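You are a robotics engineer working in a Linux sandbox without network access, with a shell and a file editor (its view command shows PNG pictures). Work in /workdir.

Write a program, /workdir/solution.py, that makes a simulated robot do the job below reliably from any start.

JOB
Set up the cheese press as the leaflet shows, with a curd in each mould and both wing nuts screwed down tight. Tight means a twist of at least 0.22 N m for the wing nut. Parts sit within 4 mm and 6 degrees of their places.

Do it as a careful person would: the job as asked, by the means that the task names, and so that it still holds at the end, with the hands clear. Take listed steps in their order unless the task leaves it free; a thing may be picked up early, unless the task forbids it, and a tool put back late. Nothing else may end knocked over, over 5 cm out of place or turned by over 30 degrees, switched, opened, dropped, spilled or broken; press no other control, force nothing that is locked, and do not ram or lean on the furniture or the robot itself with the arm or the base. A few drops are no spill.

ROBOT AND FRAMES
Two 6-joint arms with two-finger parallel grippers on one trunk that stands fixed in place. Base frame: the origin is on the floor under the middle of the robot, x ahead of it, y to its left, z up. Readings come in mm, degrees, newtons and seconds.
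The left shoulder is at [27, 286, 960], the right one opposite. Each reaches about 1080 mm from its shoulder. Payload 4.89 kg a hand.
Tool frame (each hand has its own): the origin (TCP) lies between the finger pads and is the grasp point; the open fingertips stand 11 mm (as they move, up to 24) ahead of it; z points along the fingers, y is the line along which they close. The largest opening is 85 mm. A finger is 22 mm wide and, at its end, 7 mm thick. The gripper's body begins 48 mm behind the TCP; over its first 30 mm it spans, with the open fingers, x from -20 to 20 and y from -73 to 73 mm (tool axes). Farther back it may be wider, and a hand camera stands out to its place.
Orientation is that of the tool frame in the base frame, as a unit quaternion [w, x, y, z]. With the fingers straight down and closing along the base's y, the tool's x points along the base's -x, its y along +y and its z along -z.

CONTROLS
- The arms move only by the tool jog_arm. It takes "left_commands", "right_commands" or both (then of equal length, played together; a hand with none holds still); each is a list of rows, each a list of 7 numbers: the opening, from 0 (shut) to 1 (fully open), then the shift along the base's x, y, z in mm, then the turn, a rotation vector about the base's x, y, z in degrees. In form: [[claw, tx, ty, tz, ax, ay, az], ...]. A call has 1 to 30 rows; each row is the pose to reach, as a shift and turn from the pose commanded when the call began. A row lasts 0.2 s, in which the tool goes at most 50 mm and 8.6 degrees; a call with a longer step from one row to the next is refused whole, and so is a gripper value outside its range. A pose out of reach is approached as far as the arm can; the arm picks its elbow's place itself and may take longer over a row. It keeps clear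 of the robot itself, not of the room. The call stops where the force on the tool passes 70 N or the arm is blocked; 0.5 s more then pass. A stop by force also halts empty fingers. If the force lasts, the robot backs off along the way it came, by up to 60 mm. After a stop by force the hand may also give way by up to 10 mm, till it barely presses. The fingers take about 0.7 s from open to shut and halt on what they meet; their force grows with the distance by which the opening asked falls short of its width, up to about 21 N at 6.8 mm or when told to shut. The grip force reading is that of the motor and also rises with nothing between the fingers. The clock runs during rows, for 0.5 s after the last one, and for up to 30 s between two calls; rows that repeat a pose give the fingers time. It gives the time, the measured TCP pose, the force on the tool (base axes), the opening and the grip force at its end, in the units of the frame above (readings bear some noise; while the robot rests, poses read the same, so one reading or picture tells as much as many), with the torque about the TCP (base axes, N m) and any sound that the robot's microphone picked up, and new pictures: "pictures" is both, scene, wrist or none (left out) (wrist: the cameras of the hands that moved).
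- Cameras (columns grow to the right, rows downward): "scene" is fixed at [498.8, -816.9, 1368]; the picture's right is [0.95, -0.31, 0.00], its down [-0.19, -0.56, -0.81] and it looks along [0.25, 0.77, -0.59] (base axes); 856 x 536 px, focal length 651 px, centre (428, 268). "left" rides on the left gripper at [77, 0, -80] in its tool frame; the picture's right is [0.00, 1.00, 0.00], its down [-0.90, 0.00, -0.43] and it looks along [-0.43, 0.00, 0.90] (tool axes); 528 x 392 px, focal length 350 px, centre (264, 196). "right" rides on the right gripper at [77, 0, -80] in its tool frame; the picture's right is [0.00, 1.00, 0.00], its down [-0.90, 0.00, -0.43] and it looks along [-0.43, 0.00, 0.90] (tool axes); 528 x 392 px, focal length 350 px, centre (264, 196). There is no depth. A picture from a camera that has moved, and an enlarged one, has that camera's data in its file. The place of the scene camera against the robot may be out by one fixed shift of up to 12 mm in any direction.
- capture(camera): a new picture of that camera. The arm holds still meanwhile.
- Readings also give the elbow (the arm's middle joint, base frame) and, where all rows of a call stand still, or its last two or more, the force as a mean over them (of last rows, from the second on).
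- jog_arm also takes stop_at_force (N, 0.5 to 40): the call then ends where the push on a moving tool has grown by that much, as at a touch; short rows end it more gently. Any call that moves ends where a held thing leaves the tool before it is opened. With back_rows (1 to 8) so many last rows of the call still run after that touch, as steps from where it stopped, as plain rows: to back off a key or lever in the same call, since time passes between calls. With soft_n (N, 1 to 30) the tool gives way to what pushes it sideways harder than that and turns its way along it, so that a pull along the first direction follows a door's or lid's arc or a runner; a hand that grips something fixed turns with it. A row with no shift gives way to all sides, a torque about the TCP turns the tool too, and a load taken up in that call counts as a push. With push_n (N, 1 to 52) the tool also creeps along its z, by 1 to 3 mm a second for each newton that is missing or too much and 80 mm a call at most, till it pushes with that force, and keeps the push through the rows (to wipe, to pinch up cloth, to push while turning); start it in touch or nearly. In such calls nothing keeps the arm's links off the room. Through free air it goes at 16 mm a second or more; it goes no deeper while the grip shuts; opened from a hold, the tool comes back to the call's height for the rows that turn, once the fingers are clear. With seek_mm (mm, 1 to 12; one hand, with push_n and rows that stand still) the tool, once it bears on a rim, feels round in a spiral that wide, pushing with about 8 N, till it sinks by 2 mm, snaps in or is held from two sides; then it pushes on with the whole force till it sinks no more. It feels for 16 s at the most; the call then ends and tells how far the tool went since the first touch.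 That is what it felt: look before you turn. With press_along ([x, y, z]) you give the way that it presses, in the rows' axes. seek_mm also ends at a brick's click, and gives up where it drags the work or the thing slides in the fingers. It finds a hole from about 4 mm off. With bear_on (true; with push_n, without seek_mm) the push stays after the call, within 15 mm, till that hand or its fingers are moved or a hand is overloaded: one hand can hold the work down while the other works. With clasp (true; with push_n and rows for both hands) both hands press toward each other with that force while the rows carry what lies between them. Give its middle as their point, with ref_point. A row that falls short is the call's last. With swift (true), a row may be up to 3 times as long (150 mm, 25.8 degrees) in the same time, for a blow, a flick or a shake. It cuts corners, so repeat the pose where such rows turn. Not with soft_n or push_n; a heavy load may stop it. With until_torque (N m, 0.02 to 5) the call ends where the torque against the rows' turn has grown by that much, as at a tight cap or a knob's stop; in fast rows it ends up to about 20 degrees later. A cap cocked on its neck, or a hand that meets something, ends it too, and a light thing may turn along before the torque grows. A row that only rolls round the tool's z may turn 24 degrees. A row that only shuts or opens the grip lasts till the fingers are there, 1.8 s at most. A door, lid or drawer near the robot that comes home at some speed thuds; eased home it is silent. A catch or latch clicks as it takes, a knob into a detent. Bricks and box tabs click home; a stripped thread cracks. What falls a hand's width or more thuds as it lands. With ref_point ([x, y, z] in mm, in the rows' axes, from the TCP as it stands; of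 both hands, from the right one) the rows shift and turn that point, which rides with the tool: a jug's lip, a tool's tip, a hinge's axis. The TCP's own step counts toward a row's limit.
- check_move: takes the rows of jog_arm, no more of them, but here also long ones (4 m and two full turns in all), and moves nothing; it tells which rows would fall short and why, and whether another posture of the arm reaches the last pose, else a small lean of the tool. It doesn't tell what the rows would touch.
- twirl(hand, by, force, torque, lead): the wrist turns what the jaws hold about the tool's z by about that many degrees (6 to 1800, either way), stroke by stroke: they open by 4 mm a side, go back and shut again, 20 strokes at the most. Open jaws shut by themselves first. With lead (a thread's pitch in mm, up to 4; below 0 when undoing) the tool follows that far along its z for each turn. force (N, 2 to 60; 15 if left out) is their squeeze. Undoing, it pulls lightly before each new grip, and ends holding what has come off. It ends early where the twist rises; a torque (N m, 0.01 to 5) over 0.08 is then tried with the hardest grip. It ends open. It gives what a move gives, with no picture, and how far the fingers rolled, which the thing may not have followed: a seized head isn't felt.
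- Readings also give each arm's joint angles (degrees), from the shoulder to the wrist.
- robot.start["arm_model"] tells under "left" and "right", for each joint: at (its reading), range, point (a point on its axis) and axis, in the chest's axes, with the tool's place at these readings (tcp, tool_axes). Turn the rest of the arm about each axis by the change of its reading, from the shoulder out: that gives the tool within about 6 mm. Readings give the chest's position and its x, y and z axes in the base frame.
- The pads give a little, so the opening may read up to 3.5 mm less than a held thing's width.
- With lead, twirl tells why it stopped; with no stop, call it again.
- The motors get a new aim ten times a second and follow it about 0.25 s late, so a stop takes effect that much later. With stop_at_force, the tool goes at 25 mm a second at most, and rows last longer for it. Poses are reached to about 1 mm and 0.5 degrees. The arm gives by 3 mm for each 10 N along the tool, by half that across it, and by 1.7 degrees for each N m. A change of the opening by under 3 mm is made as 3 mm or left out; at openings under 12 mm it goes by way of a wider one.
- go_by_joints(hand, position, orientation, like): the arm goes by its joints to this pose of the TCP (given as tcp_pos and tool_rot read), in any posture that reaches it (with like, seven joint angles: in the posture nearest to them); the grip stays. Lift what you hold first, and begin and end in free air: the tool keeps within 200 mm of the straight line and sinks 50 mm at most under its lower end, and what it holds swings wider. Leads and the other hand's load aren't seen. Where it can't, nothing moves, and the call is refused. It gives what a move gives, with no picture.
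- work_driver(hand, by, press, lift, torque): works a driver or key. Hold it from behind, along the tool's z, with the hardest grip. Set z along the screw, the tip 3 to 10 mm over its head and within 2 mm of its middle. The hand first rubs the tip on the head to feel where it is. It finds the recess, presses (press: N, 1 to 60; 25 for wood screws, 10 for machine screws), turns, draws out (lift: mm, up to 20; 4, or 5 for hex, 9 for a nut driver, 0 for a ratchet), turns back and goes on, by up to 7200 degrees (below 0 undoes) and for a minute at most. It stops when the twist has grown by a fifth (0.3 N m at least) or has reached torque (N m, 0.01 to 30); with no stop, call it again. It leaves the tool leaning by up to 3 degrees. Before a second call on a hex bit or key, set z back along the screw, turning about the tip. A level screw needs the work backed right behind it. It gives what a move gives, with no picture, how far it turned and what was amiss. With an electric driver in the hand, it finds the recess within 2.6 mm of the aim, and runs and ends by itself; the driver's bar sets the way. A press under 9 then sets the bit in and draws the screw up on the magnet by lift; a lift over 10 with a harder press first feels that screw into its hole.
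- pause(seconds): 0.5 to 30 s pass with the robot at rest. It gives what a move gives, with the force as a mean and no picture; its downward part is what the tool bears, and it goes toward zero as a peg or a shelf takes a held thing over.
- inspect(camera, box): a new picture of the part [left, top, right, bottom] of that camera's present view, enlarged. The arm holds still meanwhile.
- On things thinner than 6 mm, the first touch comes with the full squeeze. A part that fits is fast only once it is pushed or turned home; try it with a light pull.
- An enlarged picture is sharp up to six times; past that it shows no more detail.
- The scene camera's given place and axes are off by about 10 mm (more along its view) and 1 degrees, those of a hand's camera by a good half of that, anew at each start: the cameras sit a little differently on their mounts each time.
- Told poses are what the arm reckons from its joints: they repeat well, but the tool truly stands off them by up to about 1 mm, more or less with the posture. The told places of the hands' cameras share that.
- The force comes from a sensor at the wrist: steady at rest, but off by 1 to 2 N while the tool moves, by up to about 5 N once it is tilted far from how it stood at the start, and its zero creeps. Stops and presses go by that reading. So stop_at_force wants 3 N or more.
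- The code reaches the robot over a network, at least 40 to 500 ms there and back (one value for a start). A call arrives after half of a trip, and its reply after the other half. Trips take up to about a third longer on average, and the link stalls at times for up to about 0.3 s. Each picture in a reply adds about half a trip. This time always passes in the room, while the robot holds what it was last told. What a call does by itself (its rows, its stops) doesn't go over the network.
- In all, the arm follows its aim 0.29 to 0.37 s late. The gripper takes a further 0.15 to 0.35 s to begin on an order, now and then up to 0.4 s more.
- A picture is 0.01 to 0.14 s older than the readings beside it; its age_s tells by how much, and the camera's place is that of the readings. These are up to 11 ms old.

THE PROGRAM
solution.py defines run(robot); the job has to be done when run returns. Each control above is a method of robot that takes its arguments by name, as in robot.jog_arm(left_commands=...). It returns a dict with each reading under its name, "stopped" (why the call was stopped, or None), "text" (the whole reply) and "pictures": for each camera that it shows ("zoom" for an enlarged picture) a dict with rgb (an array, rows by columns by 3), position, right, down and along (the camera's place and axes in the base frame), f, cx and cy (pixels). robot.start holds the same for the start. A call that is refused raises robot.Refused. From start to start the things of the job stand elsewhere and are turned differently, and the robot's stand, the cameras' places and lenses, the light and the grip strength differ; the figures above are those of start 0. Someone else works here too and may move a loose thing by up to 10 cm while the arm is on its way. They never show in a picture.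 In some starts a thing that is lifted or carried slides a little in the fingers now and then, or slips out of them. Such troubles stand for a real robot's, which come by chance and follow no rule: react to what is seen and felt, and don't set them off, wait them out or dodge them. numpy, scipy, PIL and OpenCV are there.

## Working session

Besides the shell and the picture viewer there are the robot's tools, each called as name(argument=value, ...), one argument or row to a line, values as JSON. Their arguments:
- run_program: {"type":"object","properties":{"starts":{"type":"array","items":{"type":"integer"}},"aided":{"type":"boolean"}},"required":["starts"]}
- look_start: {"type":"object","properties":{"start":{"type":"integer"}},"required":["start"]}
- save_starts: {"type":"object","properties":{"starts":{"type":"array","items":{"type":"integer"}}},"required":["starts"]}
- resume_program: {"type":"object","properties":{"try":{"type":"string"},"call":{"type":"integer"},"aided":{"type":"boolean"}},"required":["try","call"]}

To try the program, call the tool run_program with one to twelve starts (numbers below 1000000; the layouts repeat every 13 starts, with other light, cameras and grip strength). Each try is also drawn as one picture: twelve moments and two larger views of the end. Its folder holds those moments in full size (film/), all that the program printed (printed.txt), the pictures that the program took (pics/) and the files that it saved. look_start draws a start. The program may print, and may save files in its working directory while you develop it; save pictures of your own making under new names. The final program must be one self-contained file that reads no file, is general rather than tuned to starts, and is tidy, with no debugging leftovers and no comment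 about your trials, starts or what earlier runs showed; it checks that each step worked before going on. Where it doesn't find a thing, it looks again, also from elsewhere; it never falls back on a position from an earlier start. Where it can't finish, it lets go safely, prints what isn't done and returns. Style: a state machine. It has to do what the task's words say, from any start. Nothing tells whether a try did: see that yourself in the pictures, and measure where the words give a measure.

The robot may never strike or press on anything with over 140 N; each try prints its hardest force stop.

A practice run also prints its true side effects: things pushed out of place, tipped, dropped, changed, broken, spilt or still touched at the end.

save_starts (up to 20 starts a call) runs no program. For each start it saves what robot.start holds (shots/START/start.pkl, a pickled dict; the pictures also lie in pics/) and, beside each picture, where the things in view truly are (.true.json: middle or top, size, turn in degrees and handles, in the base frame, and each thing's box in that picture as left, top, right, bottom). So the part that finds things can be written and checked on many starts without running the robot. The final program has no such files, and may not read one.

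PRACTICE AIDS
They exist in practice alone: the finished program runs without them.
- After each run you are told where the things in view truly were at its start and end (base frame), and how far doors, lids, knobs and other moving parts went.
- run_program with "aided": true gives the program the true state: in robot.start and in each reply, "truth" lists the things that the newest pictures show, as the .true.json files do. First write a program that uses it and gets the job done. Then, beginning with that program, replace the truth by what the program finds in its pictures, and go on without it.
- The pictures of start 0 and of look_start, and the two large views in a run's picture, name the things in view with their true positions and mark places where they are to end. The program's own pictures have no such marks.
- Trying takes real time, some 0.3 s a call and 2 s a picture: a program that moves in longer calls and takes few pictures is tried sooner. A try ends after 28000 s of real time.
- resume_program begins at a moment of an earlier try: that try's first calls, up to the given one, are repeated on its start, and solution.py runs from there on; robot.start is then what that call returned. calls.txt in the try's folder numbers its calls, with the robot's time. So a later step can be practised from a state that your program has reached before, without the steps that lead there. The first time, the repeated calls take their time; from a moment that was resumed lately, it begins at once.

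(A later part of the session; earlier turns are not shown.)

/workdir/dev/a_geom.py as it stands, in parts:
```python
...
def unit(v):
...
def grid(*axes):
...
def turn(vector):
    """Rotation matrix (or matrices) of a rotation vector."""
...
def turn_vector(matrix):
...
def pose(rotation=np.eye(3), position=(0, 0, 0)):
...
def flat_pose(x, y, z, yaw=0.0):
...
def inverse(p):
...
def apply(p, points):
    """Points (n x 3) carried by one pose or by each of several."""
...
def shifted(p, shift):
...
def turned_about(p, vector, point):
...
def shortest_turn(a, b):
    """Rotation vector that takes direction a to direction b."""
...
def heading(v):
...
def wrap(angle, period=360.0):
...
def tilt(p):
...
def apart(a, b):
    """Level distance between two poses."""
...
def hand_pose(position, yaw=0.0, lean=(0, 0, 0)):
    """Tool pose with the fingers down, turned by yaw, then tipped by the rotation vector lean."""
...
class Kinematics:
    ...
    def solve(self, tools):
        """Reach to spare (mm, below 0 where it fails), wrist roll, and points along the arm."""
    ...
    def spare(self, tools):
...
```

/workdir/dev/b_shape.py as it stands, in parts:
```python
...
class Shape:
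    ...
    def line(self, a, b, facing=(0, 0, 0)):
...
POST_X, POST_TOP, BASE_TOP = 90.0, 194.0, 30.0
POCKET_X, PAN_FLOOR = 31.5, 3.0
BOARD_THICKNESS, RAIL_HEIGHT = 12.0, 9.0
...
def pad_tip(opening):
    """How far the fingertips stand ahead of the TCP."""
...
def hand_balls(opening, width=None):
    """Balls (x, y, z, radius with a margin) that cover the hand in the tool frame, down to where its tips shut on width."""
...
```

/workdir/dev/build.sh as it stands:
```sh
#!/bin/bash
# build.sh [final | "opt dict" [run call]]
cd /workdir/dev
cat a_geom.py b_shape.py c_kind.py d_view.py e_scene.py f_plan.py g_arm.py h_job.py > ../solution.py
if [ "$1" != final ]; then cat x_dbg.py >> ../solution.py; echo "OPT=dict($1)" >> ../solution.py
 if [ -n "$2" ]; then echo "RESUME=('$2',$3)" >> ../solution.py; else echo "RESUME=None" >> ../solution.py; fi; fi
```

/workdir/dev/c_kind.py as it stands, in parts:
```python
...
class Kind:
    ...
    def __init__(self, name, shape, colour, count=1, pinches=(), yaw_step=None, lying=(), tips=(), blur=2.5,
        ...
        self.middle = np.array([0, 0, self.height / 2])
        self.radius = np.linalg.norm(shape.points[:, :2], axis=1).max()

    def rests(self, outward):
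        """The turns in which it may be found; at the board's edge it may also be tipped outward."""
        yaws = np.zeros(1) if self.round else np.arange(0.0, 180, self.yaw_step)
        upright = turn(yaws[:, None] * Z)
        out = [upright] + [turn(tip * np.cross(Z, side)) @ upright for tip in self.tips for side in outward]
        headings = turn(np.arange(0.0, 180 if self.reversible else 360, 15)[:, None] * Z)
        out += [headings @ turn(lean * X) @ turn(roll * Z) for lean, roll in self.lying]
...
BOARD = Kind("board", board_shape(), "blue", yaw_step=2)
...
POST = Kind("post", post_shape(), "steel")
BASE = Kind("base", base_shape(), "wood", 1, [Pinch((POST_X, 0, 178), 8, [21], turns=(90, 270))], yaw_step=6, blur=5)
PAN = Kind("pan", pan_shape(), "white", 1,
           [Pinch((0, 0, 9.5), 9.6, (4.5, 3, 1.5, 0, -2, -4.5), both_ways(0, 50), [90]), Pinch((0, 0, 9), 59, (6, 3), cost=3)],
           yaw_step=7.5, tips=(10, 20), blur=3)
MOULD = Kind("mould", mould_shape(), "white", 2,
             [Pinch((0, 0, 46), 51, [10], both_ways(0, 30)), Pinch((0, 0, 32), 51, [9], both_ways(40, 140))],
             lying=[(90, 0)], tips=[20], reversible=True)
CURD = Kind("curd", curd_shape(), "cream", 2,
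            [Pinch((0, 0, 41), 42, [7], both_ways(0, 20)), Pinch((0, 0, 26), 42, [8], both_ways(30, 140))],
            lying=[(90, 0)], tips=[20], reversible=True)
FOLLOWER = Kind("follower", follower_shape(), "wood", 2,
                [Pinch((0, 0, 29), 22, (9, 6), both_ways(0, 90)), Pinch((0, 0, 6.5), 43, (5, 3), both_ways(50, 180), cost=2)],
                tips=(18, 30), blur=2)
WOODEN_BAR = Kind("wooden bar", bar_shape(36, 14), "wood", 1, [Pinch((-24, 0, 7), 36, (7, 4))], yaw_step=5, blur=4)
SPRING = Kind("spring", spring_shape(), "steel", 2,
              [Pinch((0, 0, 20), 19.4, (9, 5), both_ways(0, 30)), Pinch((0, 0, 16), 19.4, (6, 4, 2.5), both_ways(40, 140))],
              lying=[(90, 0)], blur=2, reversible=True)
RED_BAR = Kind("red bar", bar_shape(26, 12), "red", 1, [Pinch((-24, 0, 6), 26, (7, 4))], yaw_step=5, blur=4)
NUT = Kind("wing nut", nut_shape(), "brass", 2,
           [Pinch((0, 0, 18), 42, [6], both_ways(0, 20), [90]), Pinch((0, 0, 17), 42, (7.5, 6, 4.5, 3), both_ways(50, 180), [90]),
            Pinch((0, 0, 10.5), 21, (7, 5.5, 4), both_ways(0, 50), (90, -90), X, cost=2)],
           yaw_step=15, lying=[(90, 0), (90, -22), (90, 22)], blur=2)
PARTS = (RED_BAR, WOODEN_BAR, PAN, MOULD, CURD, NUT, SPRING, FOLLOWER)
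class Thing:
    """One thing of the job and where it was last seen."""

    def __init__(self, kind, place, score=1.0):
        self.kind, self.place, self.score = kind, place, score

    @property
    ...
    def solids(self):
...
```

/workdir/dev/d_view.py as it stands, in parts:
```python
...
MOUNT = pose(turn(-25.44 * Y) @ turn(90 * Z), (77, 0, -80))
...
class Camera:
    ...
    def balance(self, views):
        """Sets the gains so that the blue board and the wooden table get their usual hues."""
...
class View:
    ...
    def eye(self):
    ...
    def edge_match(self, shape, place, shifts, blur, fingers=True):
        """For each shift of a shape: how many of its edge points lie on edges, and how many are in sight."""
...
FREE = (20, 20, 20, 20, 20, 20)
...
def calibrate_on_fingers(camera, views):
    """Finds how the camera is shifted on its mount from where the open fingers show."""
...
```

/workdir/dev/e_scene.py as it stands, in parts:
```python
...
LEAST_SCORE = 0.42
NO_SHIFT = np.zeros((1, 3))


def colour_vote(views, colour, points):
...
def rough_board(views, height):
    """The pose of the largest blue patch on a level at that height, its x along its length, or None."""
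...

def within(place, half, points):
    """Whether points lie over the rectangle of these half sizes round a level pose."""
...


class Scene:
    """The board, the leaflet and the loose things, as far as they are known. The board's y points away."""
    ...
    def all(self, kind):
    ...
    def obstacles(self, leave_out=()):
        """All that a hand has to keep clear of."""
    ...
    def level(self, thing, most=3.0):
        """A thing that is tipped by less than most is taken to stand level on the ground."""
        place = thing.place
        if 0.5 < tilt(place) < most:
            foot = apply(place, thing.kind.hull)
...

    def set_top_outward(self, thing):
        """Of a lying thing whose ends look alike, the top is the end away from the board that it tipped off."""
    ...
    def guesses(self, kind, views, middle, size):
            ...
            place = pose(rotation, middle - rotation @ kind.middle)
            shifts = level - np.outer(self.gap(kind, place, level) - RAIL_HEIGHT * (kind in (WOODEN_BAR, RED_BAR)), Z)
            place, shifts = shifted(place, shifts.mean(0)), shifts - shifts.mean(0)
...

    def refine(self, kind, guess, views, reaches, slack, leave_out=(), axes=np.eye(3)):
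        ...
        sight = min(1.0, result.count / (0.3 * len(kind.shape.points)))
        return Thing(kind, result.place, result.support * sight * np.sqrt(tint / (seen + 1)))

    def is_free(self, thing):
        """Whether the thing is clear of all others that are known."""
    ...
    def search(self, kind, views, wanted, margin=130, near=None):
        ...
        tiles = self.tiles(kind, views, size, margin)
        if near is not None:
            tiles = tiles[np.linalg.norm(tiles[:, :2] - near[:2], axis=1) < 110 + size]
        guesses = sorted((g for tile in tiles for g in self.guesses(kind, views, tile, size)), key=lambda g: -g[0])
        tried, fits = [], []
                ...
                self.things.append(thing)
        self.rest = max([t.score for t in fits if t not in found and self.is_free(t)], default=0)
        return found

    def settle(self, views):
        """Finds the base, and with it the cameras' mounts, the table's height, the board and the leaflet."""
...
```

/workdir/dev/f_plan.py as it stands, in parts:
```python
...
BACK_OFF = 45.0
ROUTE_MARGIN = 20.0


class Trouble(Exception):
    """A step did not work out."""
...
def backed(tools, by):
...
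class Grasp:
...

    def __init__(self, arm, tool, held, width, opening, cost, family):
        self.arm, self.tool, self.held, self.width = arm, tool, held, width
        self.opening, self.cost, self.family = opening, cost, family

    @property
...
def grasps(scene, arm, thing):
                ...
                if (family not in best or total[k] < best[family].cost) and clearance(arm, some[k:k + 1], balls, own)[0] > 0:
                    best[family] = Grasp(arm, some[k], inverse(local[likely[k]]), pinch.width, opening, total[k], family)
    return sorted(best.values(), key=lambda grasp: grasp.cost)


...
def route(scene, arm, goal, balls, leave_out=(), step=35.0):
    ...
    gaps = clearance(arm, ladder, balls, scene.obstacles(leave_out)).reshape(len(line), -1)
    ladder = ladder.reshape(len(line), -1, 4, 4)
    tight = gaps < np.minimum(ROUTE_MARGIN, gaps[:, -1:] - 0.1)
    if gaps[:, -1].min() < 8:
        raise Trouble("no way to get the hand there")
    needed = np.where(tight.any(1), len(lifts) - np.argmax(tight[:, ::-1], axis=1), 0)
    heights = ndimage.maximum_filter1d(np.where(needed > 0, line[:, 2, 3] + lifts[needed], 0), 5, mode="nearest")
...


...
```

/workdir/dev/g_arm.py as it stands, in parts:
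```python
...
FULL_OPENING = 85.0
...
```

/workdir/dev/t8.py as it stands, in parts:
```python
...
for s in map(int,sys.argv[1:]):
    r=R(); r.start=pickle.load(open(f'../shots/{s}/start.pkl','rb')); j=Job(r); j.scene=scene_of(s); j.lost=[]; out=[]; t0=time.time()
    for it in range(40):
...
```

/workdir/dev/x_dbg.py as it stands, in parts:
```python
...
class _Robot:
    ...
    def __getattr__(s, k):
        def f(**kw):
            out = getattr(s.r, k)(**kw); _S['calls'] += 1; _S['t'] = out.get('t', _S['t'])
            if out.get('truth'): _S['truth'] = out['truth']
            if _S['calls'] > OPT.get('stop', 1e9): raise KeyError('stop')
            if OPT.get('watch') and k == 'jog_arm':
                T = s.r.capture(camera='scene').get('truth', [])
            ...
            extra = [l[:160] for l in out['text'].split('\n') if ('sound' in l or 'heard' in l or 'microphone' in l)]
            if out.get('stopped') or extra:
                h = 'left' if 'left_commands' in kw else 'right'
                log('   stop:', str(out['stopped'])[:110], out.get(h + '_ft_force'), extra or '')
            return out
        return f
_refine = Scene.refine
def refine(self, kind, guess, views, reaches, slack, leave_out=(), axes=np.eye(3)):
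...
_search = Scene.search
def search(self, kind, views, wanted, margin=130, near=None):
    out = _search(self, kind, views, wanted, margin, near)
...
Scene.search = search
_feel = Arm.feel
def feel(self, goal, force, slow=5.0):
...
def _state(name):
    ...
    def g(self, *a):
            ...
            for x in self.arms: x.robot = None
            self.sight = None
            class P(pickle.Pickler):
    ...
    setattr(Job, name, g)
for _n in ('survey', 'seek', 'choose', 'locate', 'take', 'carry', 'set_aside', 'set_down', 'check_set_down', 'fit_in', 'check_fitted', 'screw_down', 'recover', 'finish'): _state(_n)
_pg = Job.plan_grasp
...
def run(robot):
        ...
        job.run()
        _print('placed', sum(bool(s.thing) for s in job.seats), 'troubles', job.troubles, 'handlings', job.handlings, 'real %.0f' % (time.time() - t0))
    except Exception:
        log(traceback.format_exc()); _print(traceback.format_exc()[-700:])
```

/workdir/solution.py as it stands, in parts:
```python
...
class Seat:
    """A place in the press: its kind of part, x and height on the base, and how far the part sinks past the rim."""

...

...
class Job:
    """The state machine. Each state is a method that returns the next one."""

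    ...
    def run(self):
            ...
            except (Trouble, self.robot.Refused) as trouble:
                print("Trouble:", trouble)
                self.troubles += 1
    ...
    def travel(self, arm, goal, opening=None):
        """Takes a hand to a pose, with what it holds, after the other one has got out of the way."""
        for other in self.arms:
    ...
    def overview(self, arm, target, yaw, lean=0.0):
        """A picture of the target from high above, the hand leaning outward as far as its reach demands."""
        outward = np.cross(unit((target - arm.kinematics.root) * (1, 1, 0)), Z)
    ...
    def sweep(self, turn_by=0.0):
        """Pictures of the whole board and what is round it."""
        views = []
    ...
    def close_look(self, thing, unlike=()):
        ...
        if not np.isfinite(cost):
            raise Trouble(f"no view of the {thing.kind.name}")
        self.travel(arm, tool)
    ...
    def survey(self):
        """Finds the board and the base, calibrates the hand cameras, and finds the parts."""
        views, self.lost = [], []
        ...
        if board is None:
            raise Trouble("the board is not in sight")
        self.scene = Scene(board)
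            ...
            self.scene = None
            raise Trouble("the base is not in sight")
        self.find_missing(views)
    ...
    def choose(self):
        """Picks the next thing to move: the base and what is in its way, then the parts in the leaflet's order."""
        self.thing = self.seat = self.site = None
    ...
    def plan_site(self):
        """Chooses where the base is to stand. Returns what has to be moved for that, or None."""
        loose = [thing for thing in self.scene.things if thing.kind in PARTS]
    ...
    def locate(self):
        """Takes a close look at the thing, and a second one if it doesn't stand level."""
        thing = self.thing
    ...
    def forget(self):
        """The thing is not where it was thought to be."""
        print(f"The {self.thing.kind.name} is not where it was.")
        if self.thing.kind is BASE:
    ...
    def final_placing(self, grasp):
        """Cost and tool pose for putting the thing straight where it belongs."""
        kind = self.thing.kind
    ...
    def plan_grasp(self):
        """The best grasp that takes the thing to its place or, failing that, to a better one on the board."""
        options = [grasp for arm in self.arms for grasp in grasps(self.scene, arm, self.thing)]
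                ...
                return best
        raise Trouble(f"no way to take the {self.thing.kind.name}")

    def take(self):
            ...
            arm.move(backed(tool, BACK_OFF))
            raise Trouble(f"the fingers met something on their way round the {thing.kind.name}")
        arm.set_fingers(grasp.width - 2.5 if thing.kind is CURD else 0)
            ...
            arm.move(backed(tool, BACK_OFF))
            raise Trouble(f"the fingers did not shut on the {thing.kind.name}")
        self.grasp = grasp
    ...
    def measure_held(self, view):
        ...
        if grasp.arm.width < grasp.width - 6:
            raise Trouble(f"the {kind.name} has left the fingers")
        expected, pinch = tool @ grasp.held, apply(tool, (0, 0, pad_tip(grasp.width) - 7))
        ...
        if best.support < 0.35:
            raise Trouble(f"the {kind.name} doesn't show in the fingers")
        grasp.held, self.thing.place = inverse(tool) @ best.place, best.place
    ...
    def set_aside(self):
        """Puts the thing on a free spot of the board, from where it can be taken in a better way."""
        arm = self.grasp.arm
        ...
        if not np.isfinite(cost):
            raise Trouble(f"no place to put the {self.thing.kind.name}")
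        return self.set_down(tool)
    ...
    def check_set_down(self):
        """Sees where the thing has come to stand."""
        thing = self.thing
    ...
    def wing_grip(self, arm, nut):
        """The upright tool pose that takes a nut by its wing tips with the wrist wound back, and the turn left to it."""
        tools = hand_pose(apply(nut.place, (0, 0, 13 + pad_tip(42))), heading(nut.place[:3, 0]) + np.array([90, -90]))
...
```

```bash
cd /workdir/dev; cp h_job.py h_job_v1.txt; cat > h_job.py <<'E'


# ---------------------------------------------------------------- the job

LIKELY_HEIGHT = 742.0
PITCH, SNUG, TIGHT = 1.25, 0.12, 0.32
WING_SPAN, WING_OPENING = 42.0, 56.0
# Where a part that sticks on its way in is tried next: along and across the camera's view.
PECKS = ((0, 0), (1.3, 0), (-1.3, 0), (0, 1.3), (0, -1.3), (2.6, 0), (-2.6, 0))


class Seat:
    """A place in the press: its kind of part, x and height on the base, and how far the part sinks past the rim."""

    def __init__(self, kind, x, z, depth, most_lean):
        self.kind, self.x, self.z, self.depth, self.most_lean = kind, x, z, depth, most_lean
        self.on_post, self.thing, self.tight = z + depth == POST_TOP, None, False


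def seats_in_order():
    pockets, posts = (-POCKET_X, POCKET_X), (-POST_X, POST_X)
    return ([Seat(PAN, 0, 28, 5, 42)] + [Seat(MOULD, x, 32, 13, 22) for x in pockets]
            + [Seat(CURD, x, 32, 58, 22) for x in pockets] + [Seat(FOLLOWER, x, 80, 10, 32) for x in pockets]
            + [Seat(WOODEN_BAR, 0, 118, 76, 15)] + [Seat(SPRING, x, 132, 62, 22) for x in posts]
            + [Seat(RED_BAR, 0, 162, 32, 15)] + [Seat(NUT, x, 182, 12, 22) for x in posts])


class Job:
    """The state machine. Each state is a method that returns the next one."""

    def __init__(self, robot):
        self.robot, self.arms = robot, [Arm(robot, "left"), Arm(robot, "right")]
        self.scene, self.seats = None, seats_in_order()
        self.thing = self.seat = self.site = self.grasp = self.last_seen = None
        self.arm, self.views = self.arms[0], []
        self.handlings = self.troubles = self.reviews = self.mishaps = 0

    def run(self):
        state = self.survey
        while state:
            try:
                state = state()
            except (Trouble, self.robot.Refused) as trouble:
                print("Trouble:", trouble)
                self.troubles += 1
                state = self.recover if self.troubles < 25 else self.finish if self.troubles < 28 else self.report

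    @property
    def base(self):
        return self.scene.all(BASE)[0]

    def placed(self):
        return [seat.thing for seat in self.seats if seat.thing]

    def loose(self, *kinds):
        return [thing for thing in self.scene.things if thing.kind in kinds and thing not in self.placed()]

    def nearest_arm(self, things):
        middle = np.mean([thing.middle for thing in things], axis=0)
        return min(self.arms, key=lambda arm: np.linalg.norm(middle - arm.kinematics.root))

    # -------------------------------------------------------------- moving and looking

    def park(self, arm):
        if not arm.parked:
            arm.follow(route(self.scene, arm, arm.home, swept_hand(arm.width), step=45))

    def travel(self, arm, goal, opening=FULL_OPENING):
        """Takes a hand to a pose, with what it holds, after the other one has got out of the way."""
        self.park(self.arms[arm is self.arms[0]])
        self.arm = arm
        if self.grasp:
            balls = np.vstack([hand_balls(self.grasp.width), self.thing.kind.balls(self.grasp.held)])
            arm.follow(route(self.scene, arm, goal, balls, [self.thing], 25))
        else:
            arm.asked = opening
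            arm.follow(route(self.scene, arm, goal, swept_hand(max(opening, arm.width)), step=45))

    def overview(self, arm, target, yaw, lean=0.0):
        """A picture of the target from high above, the hand leaning outward as far as its reach demands."""
        outward = np.cross(unit((target - arm.kinematics.root) * (1, 1, 0)), Z)
        tools = hand_pose((0, 0, 0), yaw, np.arange(lean, 45, 3)[:, None] * outward)
        cameras = tools @ MOUNT
        tools = shifted(tools, target - cameras[:, :3, 3] - 400 * cameras[:, :3, 2])
        tools[:, 2, 3] = np.maximum(tools[:, 2, 3], target[2] + 270)
        goal = tools[np.argmax(np.minimum(arm.kinematics.spare(tools), 10))]
        if self.scene:
            self.travel(arm, goal)
        else:
            arm.move(goal, 45)
        return arm.look()

    def sweep(self, turn_by=0.0):
        """Pictures of the whole board and what is round it."""
        views = []
        for arm in sorted(self.arms, key=lambda arm: arm.parked):
            for x, y, yaw, lean in ((270, -40, 0, 0), (290, 60, -80, 10), (40, 90, -85, 15), (20, -30, 0, 0),
                                    (60, 20, 65, 10), (270, 50, 80, 10)):
                target = apply(self.scene.board.place, (-arm.sign * x, y, BOARD_THICKNESS))
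                views.append(self.overview(arm, target, arm.sign * yaw + turn_by, lean))
        return views

    def close_look(self, thing, unlike=(), border=20.0):
        """An enlarged picture of a thing by the better placed camera, from another side than the views in unlike."""
        sights = [view.place[:3, 2] for view in unlike]
        options = [(*viewpoint(self.scene, arm, thing.middle, 270, sights), arm) for arm in self.arms]
        near = self.nearest_arm([thing])
        cost, tool, arm = min(options, key=lambda o: o[0] + 2 * (o[2] is not near) + 1.5 * o[2].parked)
        if not np.isfinite(cost):
            raise Trouble(f"no view of the {thing.kind.name}")
        self.travel(arm, tool)
        return arm.zoom(apply(thing.place, thing.kind.hull), border)

    def move_press(self, place):
        """Notes that the base stands at place, and with it all that is fitted."""
        change = place @ inverse(self.base.place)
        for thing in [self.base] + self.placed():
            thing.place = change @ thing.place

    def find_missing(self, views):
        for kind in PARTS:
            for margin in (0, 130) if kind is WOODEN_BAR else (130,):
                wanted = kind.count - len(self.scene.all(kind))
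                for thing in self.scene.search(kind, views, wanted, margin) if wanted else ():
                    self.scene.set_top_outward(thing)

    # -------------------------------------------------------------- states: finding and choosing

    def survey(self):
        """Finds the board and the base, calibrates the hand cameras, and finds the parts."""
        self.scene, views = None, []
        for arm in self.arms:
            target = np.array([790, arm.sign * 260, LIKELY_HEIGHT])
            own = [self.overview(arm, target, arm.sign * yaw + 10 * self.troubles) for yaw in (-30, 30)]
            arm.camera.balance(own)
            views += own
            if arm is self.arms[0]:
                arm.move(arm.home, 45)
        board = rough_board(views, LIKELY_HEIGHT)
        if board is None:
            raise Trouble("the board is not in sight")
        self.scene = Scene(board)
        views += self.sweep()
        for arm in self.arms:
            own = [view for view in views if view.camera is arm.camera]
            arm.camera.balance(own)
            calibrate_on_fingers(arm.camera, own)
        self.scene.board.place = rough_board(views, LIKELY_HEIGHT)
        if not self.scene.settle(views):
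            raise Trouble("the base is not in sight")
        self.find_missing(views)
        return self.choose

    def review(self):
        """Looks everything over again, each time from elsewhere, and with care where a thing was last seen."""
        self.reviews += 1
        views = self.sweep((0, 25, -25)[self.reviews % 3])
        if self.last_seen:
            arm, spot = self.nearest_arm([self.last_seen]), np.r_[self.last_seen.middle[:2], LIKELY_HEIGHT]
            views += [self.overview(arm, spot, heading(spot - arm.kinematics.root) + yaw) for yaw in (-75, 0, 75)]
        found = Scene(self.scene.board.place).search(BASE, views, 1, 60)
        if not found:
            raise Trouble("the base is not in sight")
        self.move_press(max(found[0].place @ BASE.spins, key=lambda place: place[:3, 0] @ self.base.place[:3, 0]))
        self.scene.things = [thing for thing in self.scene.things if thing not in self.loose(*PARTS)]
        self.find_missing(views)
        return self.choose

    def choose(self):
        """Picks the next thing to move: the base and what is in its way, then the parts in the leaflet's order."""
        self.thing = self.seat = self.site = None
        self.mishaps = 0
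        empty = [seat for seat in self.seats if not seat.thing]
        if not empty:
            return self.run_down
        if any(len(self.scene.all(kind)) < kind.count for kind in PARTS) and self.reviews < 2:
            return self.review
        if self.handlings > 45 or not self.loose(empty[0].kind):
            return self.review if self.reviews < 10 and self.handlings <= 45 else self.finish
        if len(empty) == len(self.seats):
            self.thing = self.plan_site()
        if not self.thing:
            candidates = self.loose(empty[0].kind)
            self.thing = min(candidates, key=lambda t: tilt(t.place) + np.linalg.norm(t.middle - self.base.middle) / 10)
            root = self.nearest_arm(candidates).kinematics.root
            self.seat = max((seat for seat in empty if seat.kind is empty[0].kind),
                            key=lambda seat: np.linalg.norm(apply(self.base.place, (seat.x, 0, 0)) - root))
        return self.locate

    def plan_site(self):
        """Chooses where the base is to stand. Returns what has to be moved for that, or None."""
        loose = self.loose(*PARTS)
        post_arm, pocket_arm = (self.nearest_arm(self.scene.all(kind) or loose) for kind in (NUT, MOULD))
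        places, costs = base_sites(self.scene, post_arm, pocket_arm)
        if np.isfinite(costs[0]):
            return None
        places, costs = places[np.isfinite(costs)], costs[np.isfinite(costs)]
        gaps = np.array([gaps_to_base(places, thing.kind.balls(thing.place)[:, :3]) for thing in loose])
        costs += np.sum(np.maximum(45 - gaps, 0) / 15 + 20 * (gaps < 10), axis=0)
        costs += 100 * (gaps_to_base(places, apply(self.scene.board.place, BOARD.surface)) < 10)
        best = np.argmin(costs)
        self.site = places[best]
        return loose[np.argmin(gaps[:, best])] if gaps[:, best].min() < 10 else self.base

    def locate(self):
        """Takes a close look at the thing, and a second one if it doesn't stand level."""
        self.views = [self.close_look(self.thing)]
        if tilt(self.thing.place) > 1:
            self.views.append(self.close_look(self.thing, self.views))
        if not self.scene.measure(self.thing, self.views):
            return self.lose_track
        self.scene.level(self.thing)
        return self.take

    def lose_track(self):
        print(f"The {self.thing.kind.name} is not where it was.")
        self.last_seen = self.thing
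        return self.review if self.reviews < 12 else self.finish

    # -------------------------------------------------------------- states: taking and setting down

    def goal(self, seat):
        """Where a part belongs, and the part that it sits in, if any, each as last seen."""
        host = {MOULD: PAN, CURD: MOULD, FOLLOWER: MOULD}.get(seat.kind)
        goal = self.base.place @ pose(position=(seat.x, 0, seat.z))
        for other in self.seats:
            if other.kind is host and other.x in (0, seat.x):
                offset = other.thing.place[:3, 3] - apply(self.base.place, (other.x, 0, 0))
                return shifted(goal, offset * (1, 1, 0)), other.thing
        return goal, None

    def rim(self, seat):
        return self.base.place[2, 3] + seat.z + seat.depth

    def final_placing(self, grasp):
        """Cost and tool pose for putting the thing straight where it belongs."""
        kind, seat = self.thing.kind, self.seat
        if kind is BASE:
            return best_placing(self.scene, grasp, self.thing, self.site @ kind.spins, most_lean=20)
        if not seat:
            return np.inf, None
        spins = MOULD.spins if kind is NUT else kind.spins
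        floor = self.rim(seat) + 2.5 if kind is CURD else -np.inf
        return best_placing(self.scene, grasp, self.thing, self.goal(seat)[0] @ spins, 0.0, seat.depth + 15, floor,
                            seat.most_lean)

    def spots(self, arms):
        reserved = [] if self.site is None else Thing(BASE, self.site).solids()
        return free_spots(self.scene, arms, self.thing, reserved)

    def plan_grasp(self):
        """The best grasp that takes the thing to its place or, failing that, to a better one on the board."""
        options = [grasp for arm in self.arms for grasp in grasps(self.scene, arm, self.thing)]
        for grasp in options:
            grasp.cost += 1.5 * grasp.arm.parked
        options.sort(key=lambda grasp: grasp.cost)
        spots = {arm: self.spots([arm]) for arm in self.arms}
        for placing in (self.final_placing, lambda g: best_setting_down(self.scene, g, self.thing, spots[g.arm])):
            best, least = None, np.inf
            for grasp in options:
                cost = grasp.cost + placing(grasp)[0] if grasp.cost < least else np.inf
                if cost < least:
                    best, least = grasp, cost
            if best:
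                return best
        raise Trouble(f"no way to take the {self.thing.kind.name}")

    def take(self):
        """Grips the thing, after a last look at it, and lifts it."""
        self.handlings += 1
        thing, grasp = self.thing, self.plan_grasp()
        arm, before = grasp.arm, Thing(thing.kind, thing.place)
        self.travel(arm, backed(grasp.tool, BACK_OFF), grasp.opening)
        view = arm.zoom(apply(thing.place, thing.kind.hull))
        now = self.scene.refit(thing, [view])
        if now.score < 0.35:
            return self.lose_track
        if np.linalg.norm(now.middle - before.middle) > 4:
            thing.place = now.place
            return self.locate
        self.views = [old for old in self.views if old.camera is arm.camera] + [view]
        self.scene.measure(thing, self.views)
        if thing.kind.turned(before.place, thing.place) > 4:
            return self.take
        tool = shifted(grasp.tool, thing.middle - before.middle)
        if (arm.feel(tool, 5) or 0) > 2.5:
            raise Trouble(f"the fingers met something on their way round the {thing.kind.name}")
        arm.set_fingers(grasp.width - 2.5 if thing.kind is CURD else 0)
        if not -6 < arm.width - grasp.width < 3:
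            arm.set_fingers(grasp.opening)
            raise Trouble(f"the fingers did not shut on the {thing.kind.name}")
        grasp.held = grasp.as_taken = shifted(grasp.held, (inverse(arm.tool) @ tool)[:3, 3] * (1, 0, 1))
        self.grasp = grasp
        arm.move(shifted(arm.tool, (15 if thing.kind is BASE else 25) * Z), 6)
        return self.carry

    def look_at_held(self, also=np.zeros((0, 3))):
        """Finds how the thing sits in the fingers; it may have slid or turned. Returns the picture."""
        grasp, kind = self.grasp, self.thing.kind
        if not grasp.holds:
            raise Trouble(f"the {kind.name} has left the fingers")
        view = self.arm.zoom(np.vstack([apply(self.arm.tool @ grasp.held, kind.hull), also]), 15)
        still, slid = fits_in_hand(kind, view, grasp.as_taken, grasp.width)
        best = slid if slid.support > still.support + 0.12 else still
        if best.support < 0.35:
            raise Trouble(f"the {kind.name} doesn't show in the fingers")
        grasp.held, self.thing.place = inverse(view.tool) @ best.place, best.place
        if best is slid:
            grasp.as_taken = grasp.held
        return view

    def carry(self):
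        """Sees how the thing is held, and takes it to its place if it can go there."""
        self.look_at_held()
        cost, tool = self.final_placing(self.grasp)
        if not np.isfinite(cost):
            return self.set_aside
        if self.thing.kind is BASE:
            return self.set_down(tool)
        self.travel(self.arm, shifted(tool, (self.look_height() - (tool @ self.grasp.held)[2, 3]) * Z))
        return self.fit_in

    def set_aside(self):
        """Puts the thing on a free spot of the board, from where it can be taken in a better way."""
        user = self.nearest_arm([self.base] + self.loose(self.thing.kind))
        spots = self.spots([self.arm, user]) or self.spots([self.arm])
        cost, tool = best_setting_down(self.scene, self.grasp, self.thing, spots)
        if not np.isfinite(cost):
            raise Trouble(f"no place to put the {self.thing.kind.name}")
        return self.set_down(tool)

    def set_down(self, tool):
        self.travel(self.arm, shifted(tool, 20 * Z))
        self.look_at_held()
        self.lower_and_let_go()
        self.scene.level(self.thing, 40)
        return self.check_set_down

    def lower_and_let_go(self):
        thing, arm = self.thing, self.arm
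        gap = self.scene.gap(thing.kind, arm.tool @ self.grasp.held, leave_out=thing)[0]
        arm.feel(shifted(arm.tool, -(gap + 8) * Z), 6 if thing.kind is BASE else 3, 12)
        self.let_go()

    def let_go(self):
        self.thing.place = self.arm.tool @ self.grasp.held
        self.arm.set_fingers(self.grasp.opening)
        self.grasp = None
        self.arm.move(backed(self.arm.tool, BACK_OFF))

    def check_set_down(self):
        """Sees where the thing has come to stand."""
        thing = self.thing
        views = [self.close_look(thing)]
        if thing.kind is BASE:
            views.append(self.close_look(thing, views))
        if not self.scene.measure(thing, views):
            return self.lose_track
        return self.review if self.mishaps else self.choose

    # -------------------------------------------------------------- states: fitting a part

    def look_height(self):
        """The height of the held part's foot from which the camera sees past it to its seat."""
        return self.rim(self.seat) + (26 if self.seat.on_post and not self.seat.kind.bar else 8)

    def aim(self):
        """Measures the press, the held part and its seat. Returns the pose that the part is to get."""
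        seat, arm, thing = self.seat, self.arm, self.thing
        thing.place = arm.tool @ self.grasp.held
        base = self.scene.refit(self.base, [arm.look()], (4, 4, 0.05, 0.02, 0.02, 2))
        if base.support > 0.5:
            self.move_press(base.place)
        goal, host = self.goal(seat)
        if seat.on_post:
            posts = [self.base.place @ pose(position=(x, 0, 0)) for x in ((seat.x,) if seat.x else (-POST_X, POST_X))]
            post = Thing(POST, min(posts, key=lambda place: apart(place, arm.tool @ MOUNT)))
            view = self.look_at_held(apply(post.place, POST.hull))
            found = fit(POST.shape, post.place, [view], (1, 1, 0.05, 0.02, 0.02, 0.02), CLOSE_REACHES[1:], thing.solids())
            seen = found.support > 0.5 and found.count > 15
            goal = shifted(goal, seen * (found.place[:3, 3] - post.place[:3, 3]))
        else:
            view = self.look_at_held(apply(goal, MOULD.hull))
            seen = host and self.scene.measure(host, [view], (1.5, 1.5, 0.05, 0.02, 0.02, 1), 3)
            goal = self.goal(seat)[0]
        if not seen and base.support <= 0.5:
            raise Trouble("the press is not where it was")
        upright = turn(shortest_turn(thing.place[:3, 2], Z)) @ thing.place[:3, :3]
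        if seat.kind.round or seat.kind is NUT:
            return pose(upright, goal[:3, 3])
        return max(goal @ seat.kind.spins, key=lambda place: place[:3, 0] @ upright[:, 0])

    def line_up(self):
        """Brings the part upright over its seat. Returns the tool pose that seats it."""
        seat, grasp, arm = self.seat, self.grasp, self.arm
        for _ in range(3):
            tool = self.aim() @ inverse(grasp.held)
            over = shifted(tool, (self.look_height() - self.rim(seat) + seat.depth) * Z)
            if arm.miss(over) < 7:
                break
            others = self.scene.obstacles([self.thing] + self.placed())
            if not np.isfinite(rate(arm, tool[None], [over[None]], grasp.balls - (0, 0, 0, 3), others)[0]):
                raise Trouble(f"the {seat.kind.name} can't go in as it is held")
            arm.move(over, 5)
        return tool

    def fit_in(self):
        """Lowers the part until it rests in its seat, and lets go. A curd is let down the last stretch."""
        seat, grasp, arm = self.seat, self.grasp, self.arm
        for along, across in PECKS:
            start = arm.tool
            tool = shifted(self.line_up(), along * unit(arm.tool[:3, 0] * (1, 1, 0)))
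            if seat.kind.bar:
                tool = turned_about(tool, np.degrees(across / (2 * POST_X)) * Z, apply(tool, MOUNT[:3, 3]))
            else:
                tool = shifted(tool, across * tool[:3, 1])
            arm.move(shifted(tool, (seat.depth + 5) * Z), 6)
            if seat.kind is CURD:
                short = self.rim(seat) + 2.5 - apply(tool, grasp.balls[:, :3])[:, 2].min()
                left, enough = arm.feel(shifted(tool, max(short, 0) * Z), 5), 15
            else:
                left, enough = arm.feel(shifted(tool, -3 * Z), 5, 6), 3 + min(0.45 * seat.depth, 4)
            if not grasp.holds or (left or 0) < enough:
                place = tool @ grasp.held
                self.let_go()
                self.thing.place = place
                return self.check_fitted
            print(f"The {seat.kind.name} stuck {left - 3:.1f} mm over its seat.")
            arm.move(shifted(arm.tool, (start[2, 3] - arm.tool[2, 3]) * Z), 6)
        raise Trouble(f"the {seat.kind.name} does not go in")

    def check_fitted(self):
        """Looks whether the part sits where it belongs; if that is in doubt, also from two other sides."""
        thing, seat = self.thing, self.seat
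        goal = self.goal(seat)[0]
        views = [self.arm.zoom(apply(thing.place, thing.kind.hull))]
        seen = self.scene.refit(thing, views, (2, 2, 0.7, 0.7, 0.7, 3), 3)
        if seen.support < 0.6 or np.linalg.norm(seen.place[:3, 3] - goal[:3, 3]) > 3.5 or tilt(seen.place) > 3:
            views = [self.close_look(thing)]
            views.append(self.close_look(thing, views))
            seen = self.scene.refit(thing, views, (6, 6, 6, 8, 8, 8))
            if seen.score < LEAST_SCORE:
                return self.lose_track
            thing.place = seen.place
            if apart(seen.place, goal) > 4 or abs(seen.place[2, 3] - goal[2, 3]) > 3.5 or tilt(seen.place) > 6:
                print(f"The {thing.kind.name} does not sit right.")
                return self.choose
        upright = turn(shortest_turn(seen.place[:3, 2], Z)) @ seen.place[:3, :3]
        thing.place = pose(upright, np.r_[seen.place[:2, 3], goal[2, 3]])
        seat.thing, self.last_seen = thing, None
        return self.choose

    # -------------------------------------------------------------- states: the wing nuts

    def wing_grip(self, arm, nut):
        """The upright tool pose that takes a nut by its wing tips with the wrist wound back, and the turn left to it."""
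        tools = hand_pose(apply(nut.place, (0, 0, 13 + pad_tip(WING_SPAN))), heading(nut.place[:3, 0]) + np.array([90, -90]))
        rolls = arm.kinematics.solve(tools)[1]
        best = np.argmin(np.where(rolls > -160, rolls, np.inf))
        return tools[best], min(180.0, 160 - rolls[best])

    def screw(self, nut, limit):
        arm = self.arm
        tool, angle = self.wing_grip(arm, nut)
        self.travel(arm, shifted(tool, 35 * Z), WING_OPENING)
        self.scene.measure(nut, [arm.zoom(apply(nut.place, NUT.hull))], (1, 1, 3, 0.3, 0.3, 10), 2)
        arm.feel(self.wing_grip(arm, nut)[0], 5)
        for stroke in range(30):
            self.scene.measure(nut, [arm.zoom(apply(nut.place, NUT.hull))], (0.3, 0.3, 2, 0.3, 0.3, 10), 1)
            tool, angle = self.wing_grip(arm, nut)
            if arm.miss(tool) > 1.2:
                arm.move(tool)
            arm.set_fingers(0)
            held = inverse(arm.tool) @ nut.place
            stopped = arm.roll(angle, 15, PITCH * angle / 360 + 0.3, until_torque=limit)
            nut.place = flat_pose(*nut.place[:3, 3], heading((arm.tool @ held)[:3, 0]))
            if stopped and OPT.get('probe'):
                for k in range(OPT['probe']):
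                    arm.roll(6, 2)
                    if abs(arm.torque[2]) > 0.5: break
            arm.set_fingers(WING_OPENING)
            if stopped:
                break
            tool = self.wing_grip(arm, nut)[0]
            arm.roll(arm.kinematics.solve(tool)[1] - arm.kinematics.solve(arm.tool)[1], 23)
        arm.move(shifted(arm.tool, 40 * Z))

    def run_down(self):
        for seat in self.seats[-2:]:
            self.screw(seat.thing, 0.15)
        return self.finish

    # -------------------------------------------------------------- states: mishaps and the end

    def recover(self):
        """Gets the hand free, puts down what it still holds, and has everything looked over."""
        arm = self.arm
        self.mishaps += 1
        if not self.scene or not self.scene.all(BASE):
            for arm in self.arms:
                arm.move(arm.home, 45)
            return self.survey
        if self.grasp and self.grasp.holds:
            if self.mishaps < 3:
                arm.move(shifted(arm.tool, 10 * Z), 5)
                return self.set_aside
            self.lower_and_let_go()
        elif self.grasp:
            self.let_go()
            if self.seat and apart(self.thing.place, self.goal(self.seat)[0]) < 25:
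                self.thing.place = shifted(self.thing.place, self.goal(self.seat)[0][:3, 3] - self.thing.place[:3, 3])
                return self.check_fitted
        elif arm.tool[2, 3] < self.scene.table + 260:
            arm.move(backed(arm.tool, BACK_OFF))
        self.last_seen = self.thing
        return self.review

    def finish(self):
        """Leaves the hands empty and clear."""
        if self.grasp:
            self.lower_and_let_go()
        for arm in self.arms if self.scene else ():
            self.park(arm)
        return self.report

    def report(self):
        undone = [f"a {seat.kind.name} is not fitted" for seat in self.seats if not seat.thing]
        undone += ["a wing nut is not tight" for seat in self.seats if seat.kind is NUT and not seat.tight]
        print("Not done: " + "; ".join(undone) + "." if undone else "The press is set up and both wing nuts are tight.")


def run(robot):
    Job(robot).run()
E
python - <<'E'
def sub(f,a,b):
    s=open(f).read(); assert s.count(a)==1,(f,a,s.count(a)); open(f,'w').write(s.replace(a,b))
sub('e_scene.py',"NO_SHIFT = np.zeros((1, 3))\n","NO_SHIFT = np.zeros((1, 3))\nCLOSE_REACHES = (3.0, 2.0, 1.3, 0.8, 0.6)\n")
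sub('e_scene.py',"""        return Thing(kind, result.place, result.support * sight * np.sqrt(tint / (seen + 1)))
""","""        support = result.support * min(1.0, result.count / 25)
        return Thing(kind, result.place, result.support * sight * np.sqrt(tint / (seen + 1)), support)

    def refit(self, thing, views, slack=None, spread=12.0):
        \"\"\"A known thing fitted anew, from where it was and from the best match up to spread away.\"\"\"
        kind, steps = thing.kind, np.linspace(-spread, spread, 17)
        if slack is None:
            slack = (6, 6, 0.7, 0.1, 0.1, 8) if tilt(thing.place) < 1 else (6, 6, 2, 5, 5, 8)
        turns = [] if kind.round else np.arange(-4, 5) * kind.yaw_step * (0.6 if kind is NUT else spread / 50)
        places = [thing.place @ pose(turn(angle * Z)) for angle in turns] or [thing.place]
        guess = best_match(kind.shape, places, grid(steps, steps, [0]), views, min(kind.blur, spread / 4 + 0.5))
        old, new = (self.refine(kind, place, views, CLOSE_REACHES, slack, [thing]) for place in (thing.place, guess))
        return new if new.score > 1.04 * old.score else old

    def measure(self, thing, views, slack=None, spread=12.0):
        \"\"\"Corrects the place of a known thing. Returns whether the pictures show it.\"\"\"
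        seen = self.refit(thing, views, slack, spread)
        if seen.score > LEAST_SCORE:
            thing.place = seen.place
        return seen.score > LEAST_SCORE
""")
sub('e_scene.py',"def within(place",'''def best_match(shape, places, shifts, views, blur):
    """Of all shifts of all places, the pose at which the shape's edges match the pictures best."""
    scores = []
    for place in places:
        edges, seen = sum(view.edge_match(shape, place, shifts, blur) for view in views)
        scores.append(edges / (seen + 0.1))
    row, column = np.unravel_index(np.argmax(scores), np.shape(scores))
    return shifted(places[row], shifts[column])


def fits_in_hand(kind, view, held, width):
    """Two fits of a thing between the fingers: as it was taken, and as it may have slid or turned."""
    tool = view.tool
    forward = unit(np.cross(tool[:3, 1], -Z))
    axes = np.array([forward, tool[:3, 1], np.cross(forward, tool[:3, 1])]).T
    expected, pinch = tool @ held, apply(tool, (0, 0, pad_tip(width) - 7))
    places = [turned_about(expected, pitch * tool[:3, 1], pinch) for pitch in np.arange(-24, 25, 8)]
    guess = best_match(kind.shape, places, grid(np.arange(-9, 10, 1.5), [0], np.arange(-6, 19, 1.5)) @ axes.T, [view], 1.2)
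    loose = 5 if kind is NUT else 1.2
    return (fit(kind.shape, expected, [view], (0.4, 0.7, 1.5, loose, 2 * loose, loose), CLOSE_REACHES[1:], (), axes),
            fit(kind.shape, guess, [view], (2, 0.7, 4, loose, 6, loose), CLOSE_REACHES[1:], (), axes))


def within(place''')
sub('e_scene.py',"def search(self, kind, views, wanted, margin=130, near=None):","def search(self, kind, views, wanted, margin):")
sub('e_scene.py',"""        if near is not None:
            tiles = tiles[np.linalg.norm(tiles[:, :2] - near[:2], axis=1) < 110 + size]
""","")
sub('e_scene.py',"        self.rest = max([t.score for t in fits if t not in found and self.is_free(t)], default=0)\n","")
sub('e_scene.py',"if 0.5 < tilt(place) < most:","if 0.01 < tilt(place) < most:")
sub('e_scene.py',"RAIL_HEIGHT * (kind in (WOODEN_BAR, RED_BAR))","RAIL_HEIGHT * kind.bar")
sub('c_kind.py',"""    def __init__(self, kind, place, score=1.0):
        self.kind, self.place, self.score = kind, place, score
""","""    def __init__(self, kind, place, score=1.0, support=1.0):
        self.kind, self.place, self.score, self.support = kind, place, score, support
""")
sub('c_kind.py',"""        self.radius = np.linalg.norm(shape.points[:, :2], axis=1).max()
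""","""        self.radius = np.linalg.norm(shape.points[:, :2], axis=1).max()
        self.bar = name.endswith("bar")

    def turned(self, a, b):
        \"\"\"The angle between two poses, as far as it shows.\"\"\"
        vector = shortest_turn(a[:3, 2], b[:3, 2]) if self.round else turn_vector(b[:3, :3] @ a[:3, :3].T)
        return np.linalg.norm(vector)
""")
sub('f_plan.py',"""        self.opening, self.cost, self.family = opening, cost, family
""","""        self.opening, self.cost, self.as_taken = opening, cost, held

    @property
    def holds(self):
        return self.arm.width > max(self.width - 6, 3)
""")
sub('f_plan.py',"opening, cost, family):","opening, cost):")
sub('f_plan.py',"opening, total[k], family)","opening, total[k])")
sub('f_plan.py',"""    ladder = ladder.reshape(len(line), -1, 4, 4)
""","""    ladder = ladder.reshape(len(line), -1, 4, 4)
    under_way = np.minimum(apart(line, line[0]), apart(line, goal)) > 60
    lowest = np.min(apply(ladder[under_way], balls[:, :3])[..., 2] - balls[:, 3], axis=-1)
    gaps[under_way] = np.minimum(gaps[under_way], lowest - scene.table - TALLEST_PART + ROUTE_MARGIN)
""")
sub('f_plan.py',"ROUTE_MARGIN = 20.0\n","ROUTE_MARGIN = 20.0\nTALLEST_PART = 75.0\n")
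s=open('b_shape.py').read()
s+='''

def swept_hand(opening):
    """The same with the space between the fingers filled, as they may open or shut on the way."""
    between = grid([0], np.linspace(-opening / 2, opening / 2, 7), [pad_tip(0) - 10, pad_tip(0) - 30])
    return np.vstack([hand_balls(opening), np.c_[between, np.full(len(between), 11.0)]])
'''
open('b_shape.py','w').write(s)
# debug wrapper
s=open('x_dbg.py').read()
a=s.index('_refine = Scene.refine'); b=s.index('_feel = Arm.feel')
s=s[:a]+'''_refit = Scene.refit
def refit(self, thing, views, slack=None, spread=12.0):
    out = _refit(self, thing, views, slack, spread); kind = thing.kind
    n = _draw(views[-1], kind.shape, out.place, '%s %.2f' % (kind.name, out.score), self.solids([thing]))
    log('   fit#%d' % n, kind.name, '%.2f/%.2f' % (out.score, out.support), 'moved', out.middle - thing.middle, '%.1f' % kind.turned(thing.place, out.place), 'tilt %.1f' % tilt(out.place), 'z %.1f' % (out.place[2, 3] - self.table - 12), _err(out))
    return out
Scene.refit = refit
_fih = fits_in_hand
def fits_in_hand(kind, view, held, width):
    a, b = _fih(kind, view, held, width); best = b if b.support > a.support + .12 else a
    n = _draw(view, kind.shape, best.place, 'held %.2f' % best.support)
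    d = lambda f: '%.2f %s %s' % (f.support, apply(inverse(view.tool) @ f.place, kind.middle) - apply(held, kind.middle), turn_vector((inverse(view.tool) @ f.place)[:3, :3] @ held[:3, :3].T))
    log('   held#%d' % n, kind.name, d(a), 'SLID' if best is b else '|', d(b), _err(Thing(kind, best.place)))
    return a, b
_fit = fit
def fit(shape, guess, views, slack=FREE, reaches=(3.0, 2.0, 1.2, 0.8), blockers=(), axes=np.eye(3)):
    out = _fit(shape, guess, views, slack, reaches, blockers, axes)
    if shape is POST.shape: log('   post#%d' % _draw(views[0], shape, out.place, 'post', blockers), '%.2f' % out.support, out.count, out.place[:3, 3] - guess[:3, 3], out.spread[:2])
    return out
_search = Scene.search
def search(self, kind, views, wanted, margin):
    out = _search(self, kind, views, wanted, margin)
    log('   search', kind.name, wanted, [('%.2f' % t.score, t.middle.round().tolist(), round(float(tilt(t.place)))) for t in out])
    return out
Scene.search = search
_roll = Arm.roll
def roll(self, angle, rate, sink=0.0, **o):
    b = self.tool; out = _roll(self, angle, rate, sink, **o)
    if self.asked < 20: log('   roll %.0f did %.1f' % (angle, wrap(heading(b[:3, 0]) - heading(self.tool[:3, 0]) - angle) + angle), 'z %.1f' % self.tool[2, 3], 'T %.2f %.2f %.2f' % tuple(self.torque), self.force, 'w', self.width)
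    return out
Arm.roll = roll
_sf = Arm.set_fingers
def set_fingers(self, o):
    _sf(self, o); log('   fingers %.0f' % o, self.width, 'N', _S['ff'][self.side], 'Tz %.2f' % self.torque[2], self.force)
Arm.set_fingers = set_fingers
'''+s[b:]
s=s.replace("            if out.get('truth'): _S['truth'] = out['truth']\n","            if out.get('truth'): _S['truth'] = out['truth']\n            _S['ff'] = {h: out.get(h + '_finger_force') for h in ('left', 'right')}\n")
s=s.replace("self.sight = None","self.views = []")
s=s.replace("('survey', 'seek', 'choose', 'locate', 'take', 'carry', 'set_aside', 'set_down', 'check_set_down', 'fit_in', 'check_fitted', 'screw_down', 'recover', 'finish')","('survey', 'review', 'choose', 'locate', 'take', 'carry', 'set_aside', 'check_set_down', 'fit_in', 'check_fitted', 'run_down', 'recover', 'finish')")
s=s.replace("str(out['stopped'])[:110]","str(out['stopped'])[:90]")
s=s.replace("            if out.get('stopped') or extra:","            if (out.get('stopped') and 'as much as was asked' not in out['stopped']) or extra:")
s=s.replace("'troubles', job.troubles,","'tight', sum(s.tight for s in job.seats), 'troubles', job.troubles, 'reviews', job.reviews,")
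s=s.replace("_print(traceback.format_exc()[-700:])","_print(traceback.format_exc()[-300:])")
open('x_dbg.py','w').write(s)
sub('t8.py',"j.lost=[]; ","")
E
export OMP_NUM_THREADS=1 OPENBLAS_NUM_THREADS=1; python t8.py 0 1 6; ./build.sh "probe=30"
```

```text
0 base(r 0>0 c0/0)[ 758. -109.]-118 pan(l 0>0 c1/0) moul(l 0>0 c0/0) moul(l 0>0 c0/0) curd(r 0>0 c0/0) curd(l 0>0 c0/0) foll(l 0>0 c0/1) foll(l 0>0 c0/0) wood(r 0>0 c0/0) spri(r 0>0 c0/0) spri(r 10>10 c0/1) red (r 0>0 c0/0) wing~0(r 30>60 c4/4) wing(r 0>0 c0/0) wing~8(r 30>52 c4/3) wing(r 0>0 c0/0) 14s
1 curd~0(l 0>0 c0/3) base(r 0>0 c0/0)[ 795. -100.]-90 pan(l 30>30 c5/2) moul(l 10>10 c0/0) moul(l 20>0 c1/0) curd(r 10>10 c0/1) curd(l 10>10 c0/1) foll(l 10>10 c0/0) foll(l 6>20 c1/1) wood(r 0>0 c0/0) spri(r 0>0 c0/0) spri(r 0>0 c0/0) red (r 6>0 c4/0) wing~0(r 30>60 c4/4) wing(r 0>0 c0/0) wing~0(r 30>60 c4/3) wing(r 0>0 c0/0) 17s
6 base(l 0>0 c0/0)[ 745. -100.]-90 pan(l 20>40 c5/2) moul(l 0>0 c0/0) moul~0(l 40>50 c2/3) moul(l 0>0 c0/0) curd(l 0>0 c0/1) curd~0(r 50>40 c2/2) curd(l 0>0 c0/0) foll(l 0>0 c0/0) foll(l 0>0 c0/0) wood(r 0>0 c0/0) spri(r 0>0 c0/0) spri(r 0>0 c0/0) red (r 0>0 c0/0) wing~0(r 30>60 c4/3) wing(r 0>0 c0/0) wing~90(r 10>10 c4/14) wing~0(r 30>60 c4/3) wing(r 0>0 c0/0) 17s
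```

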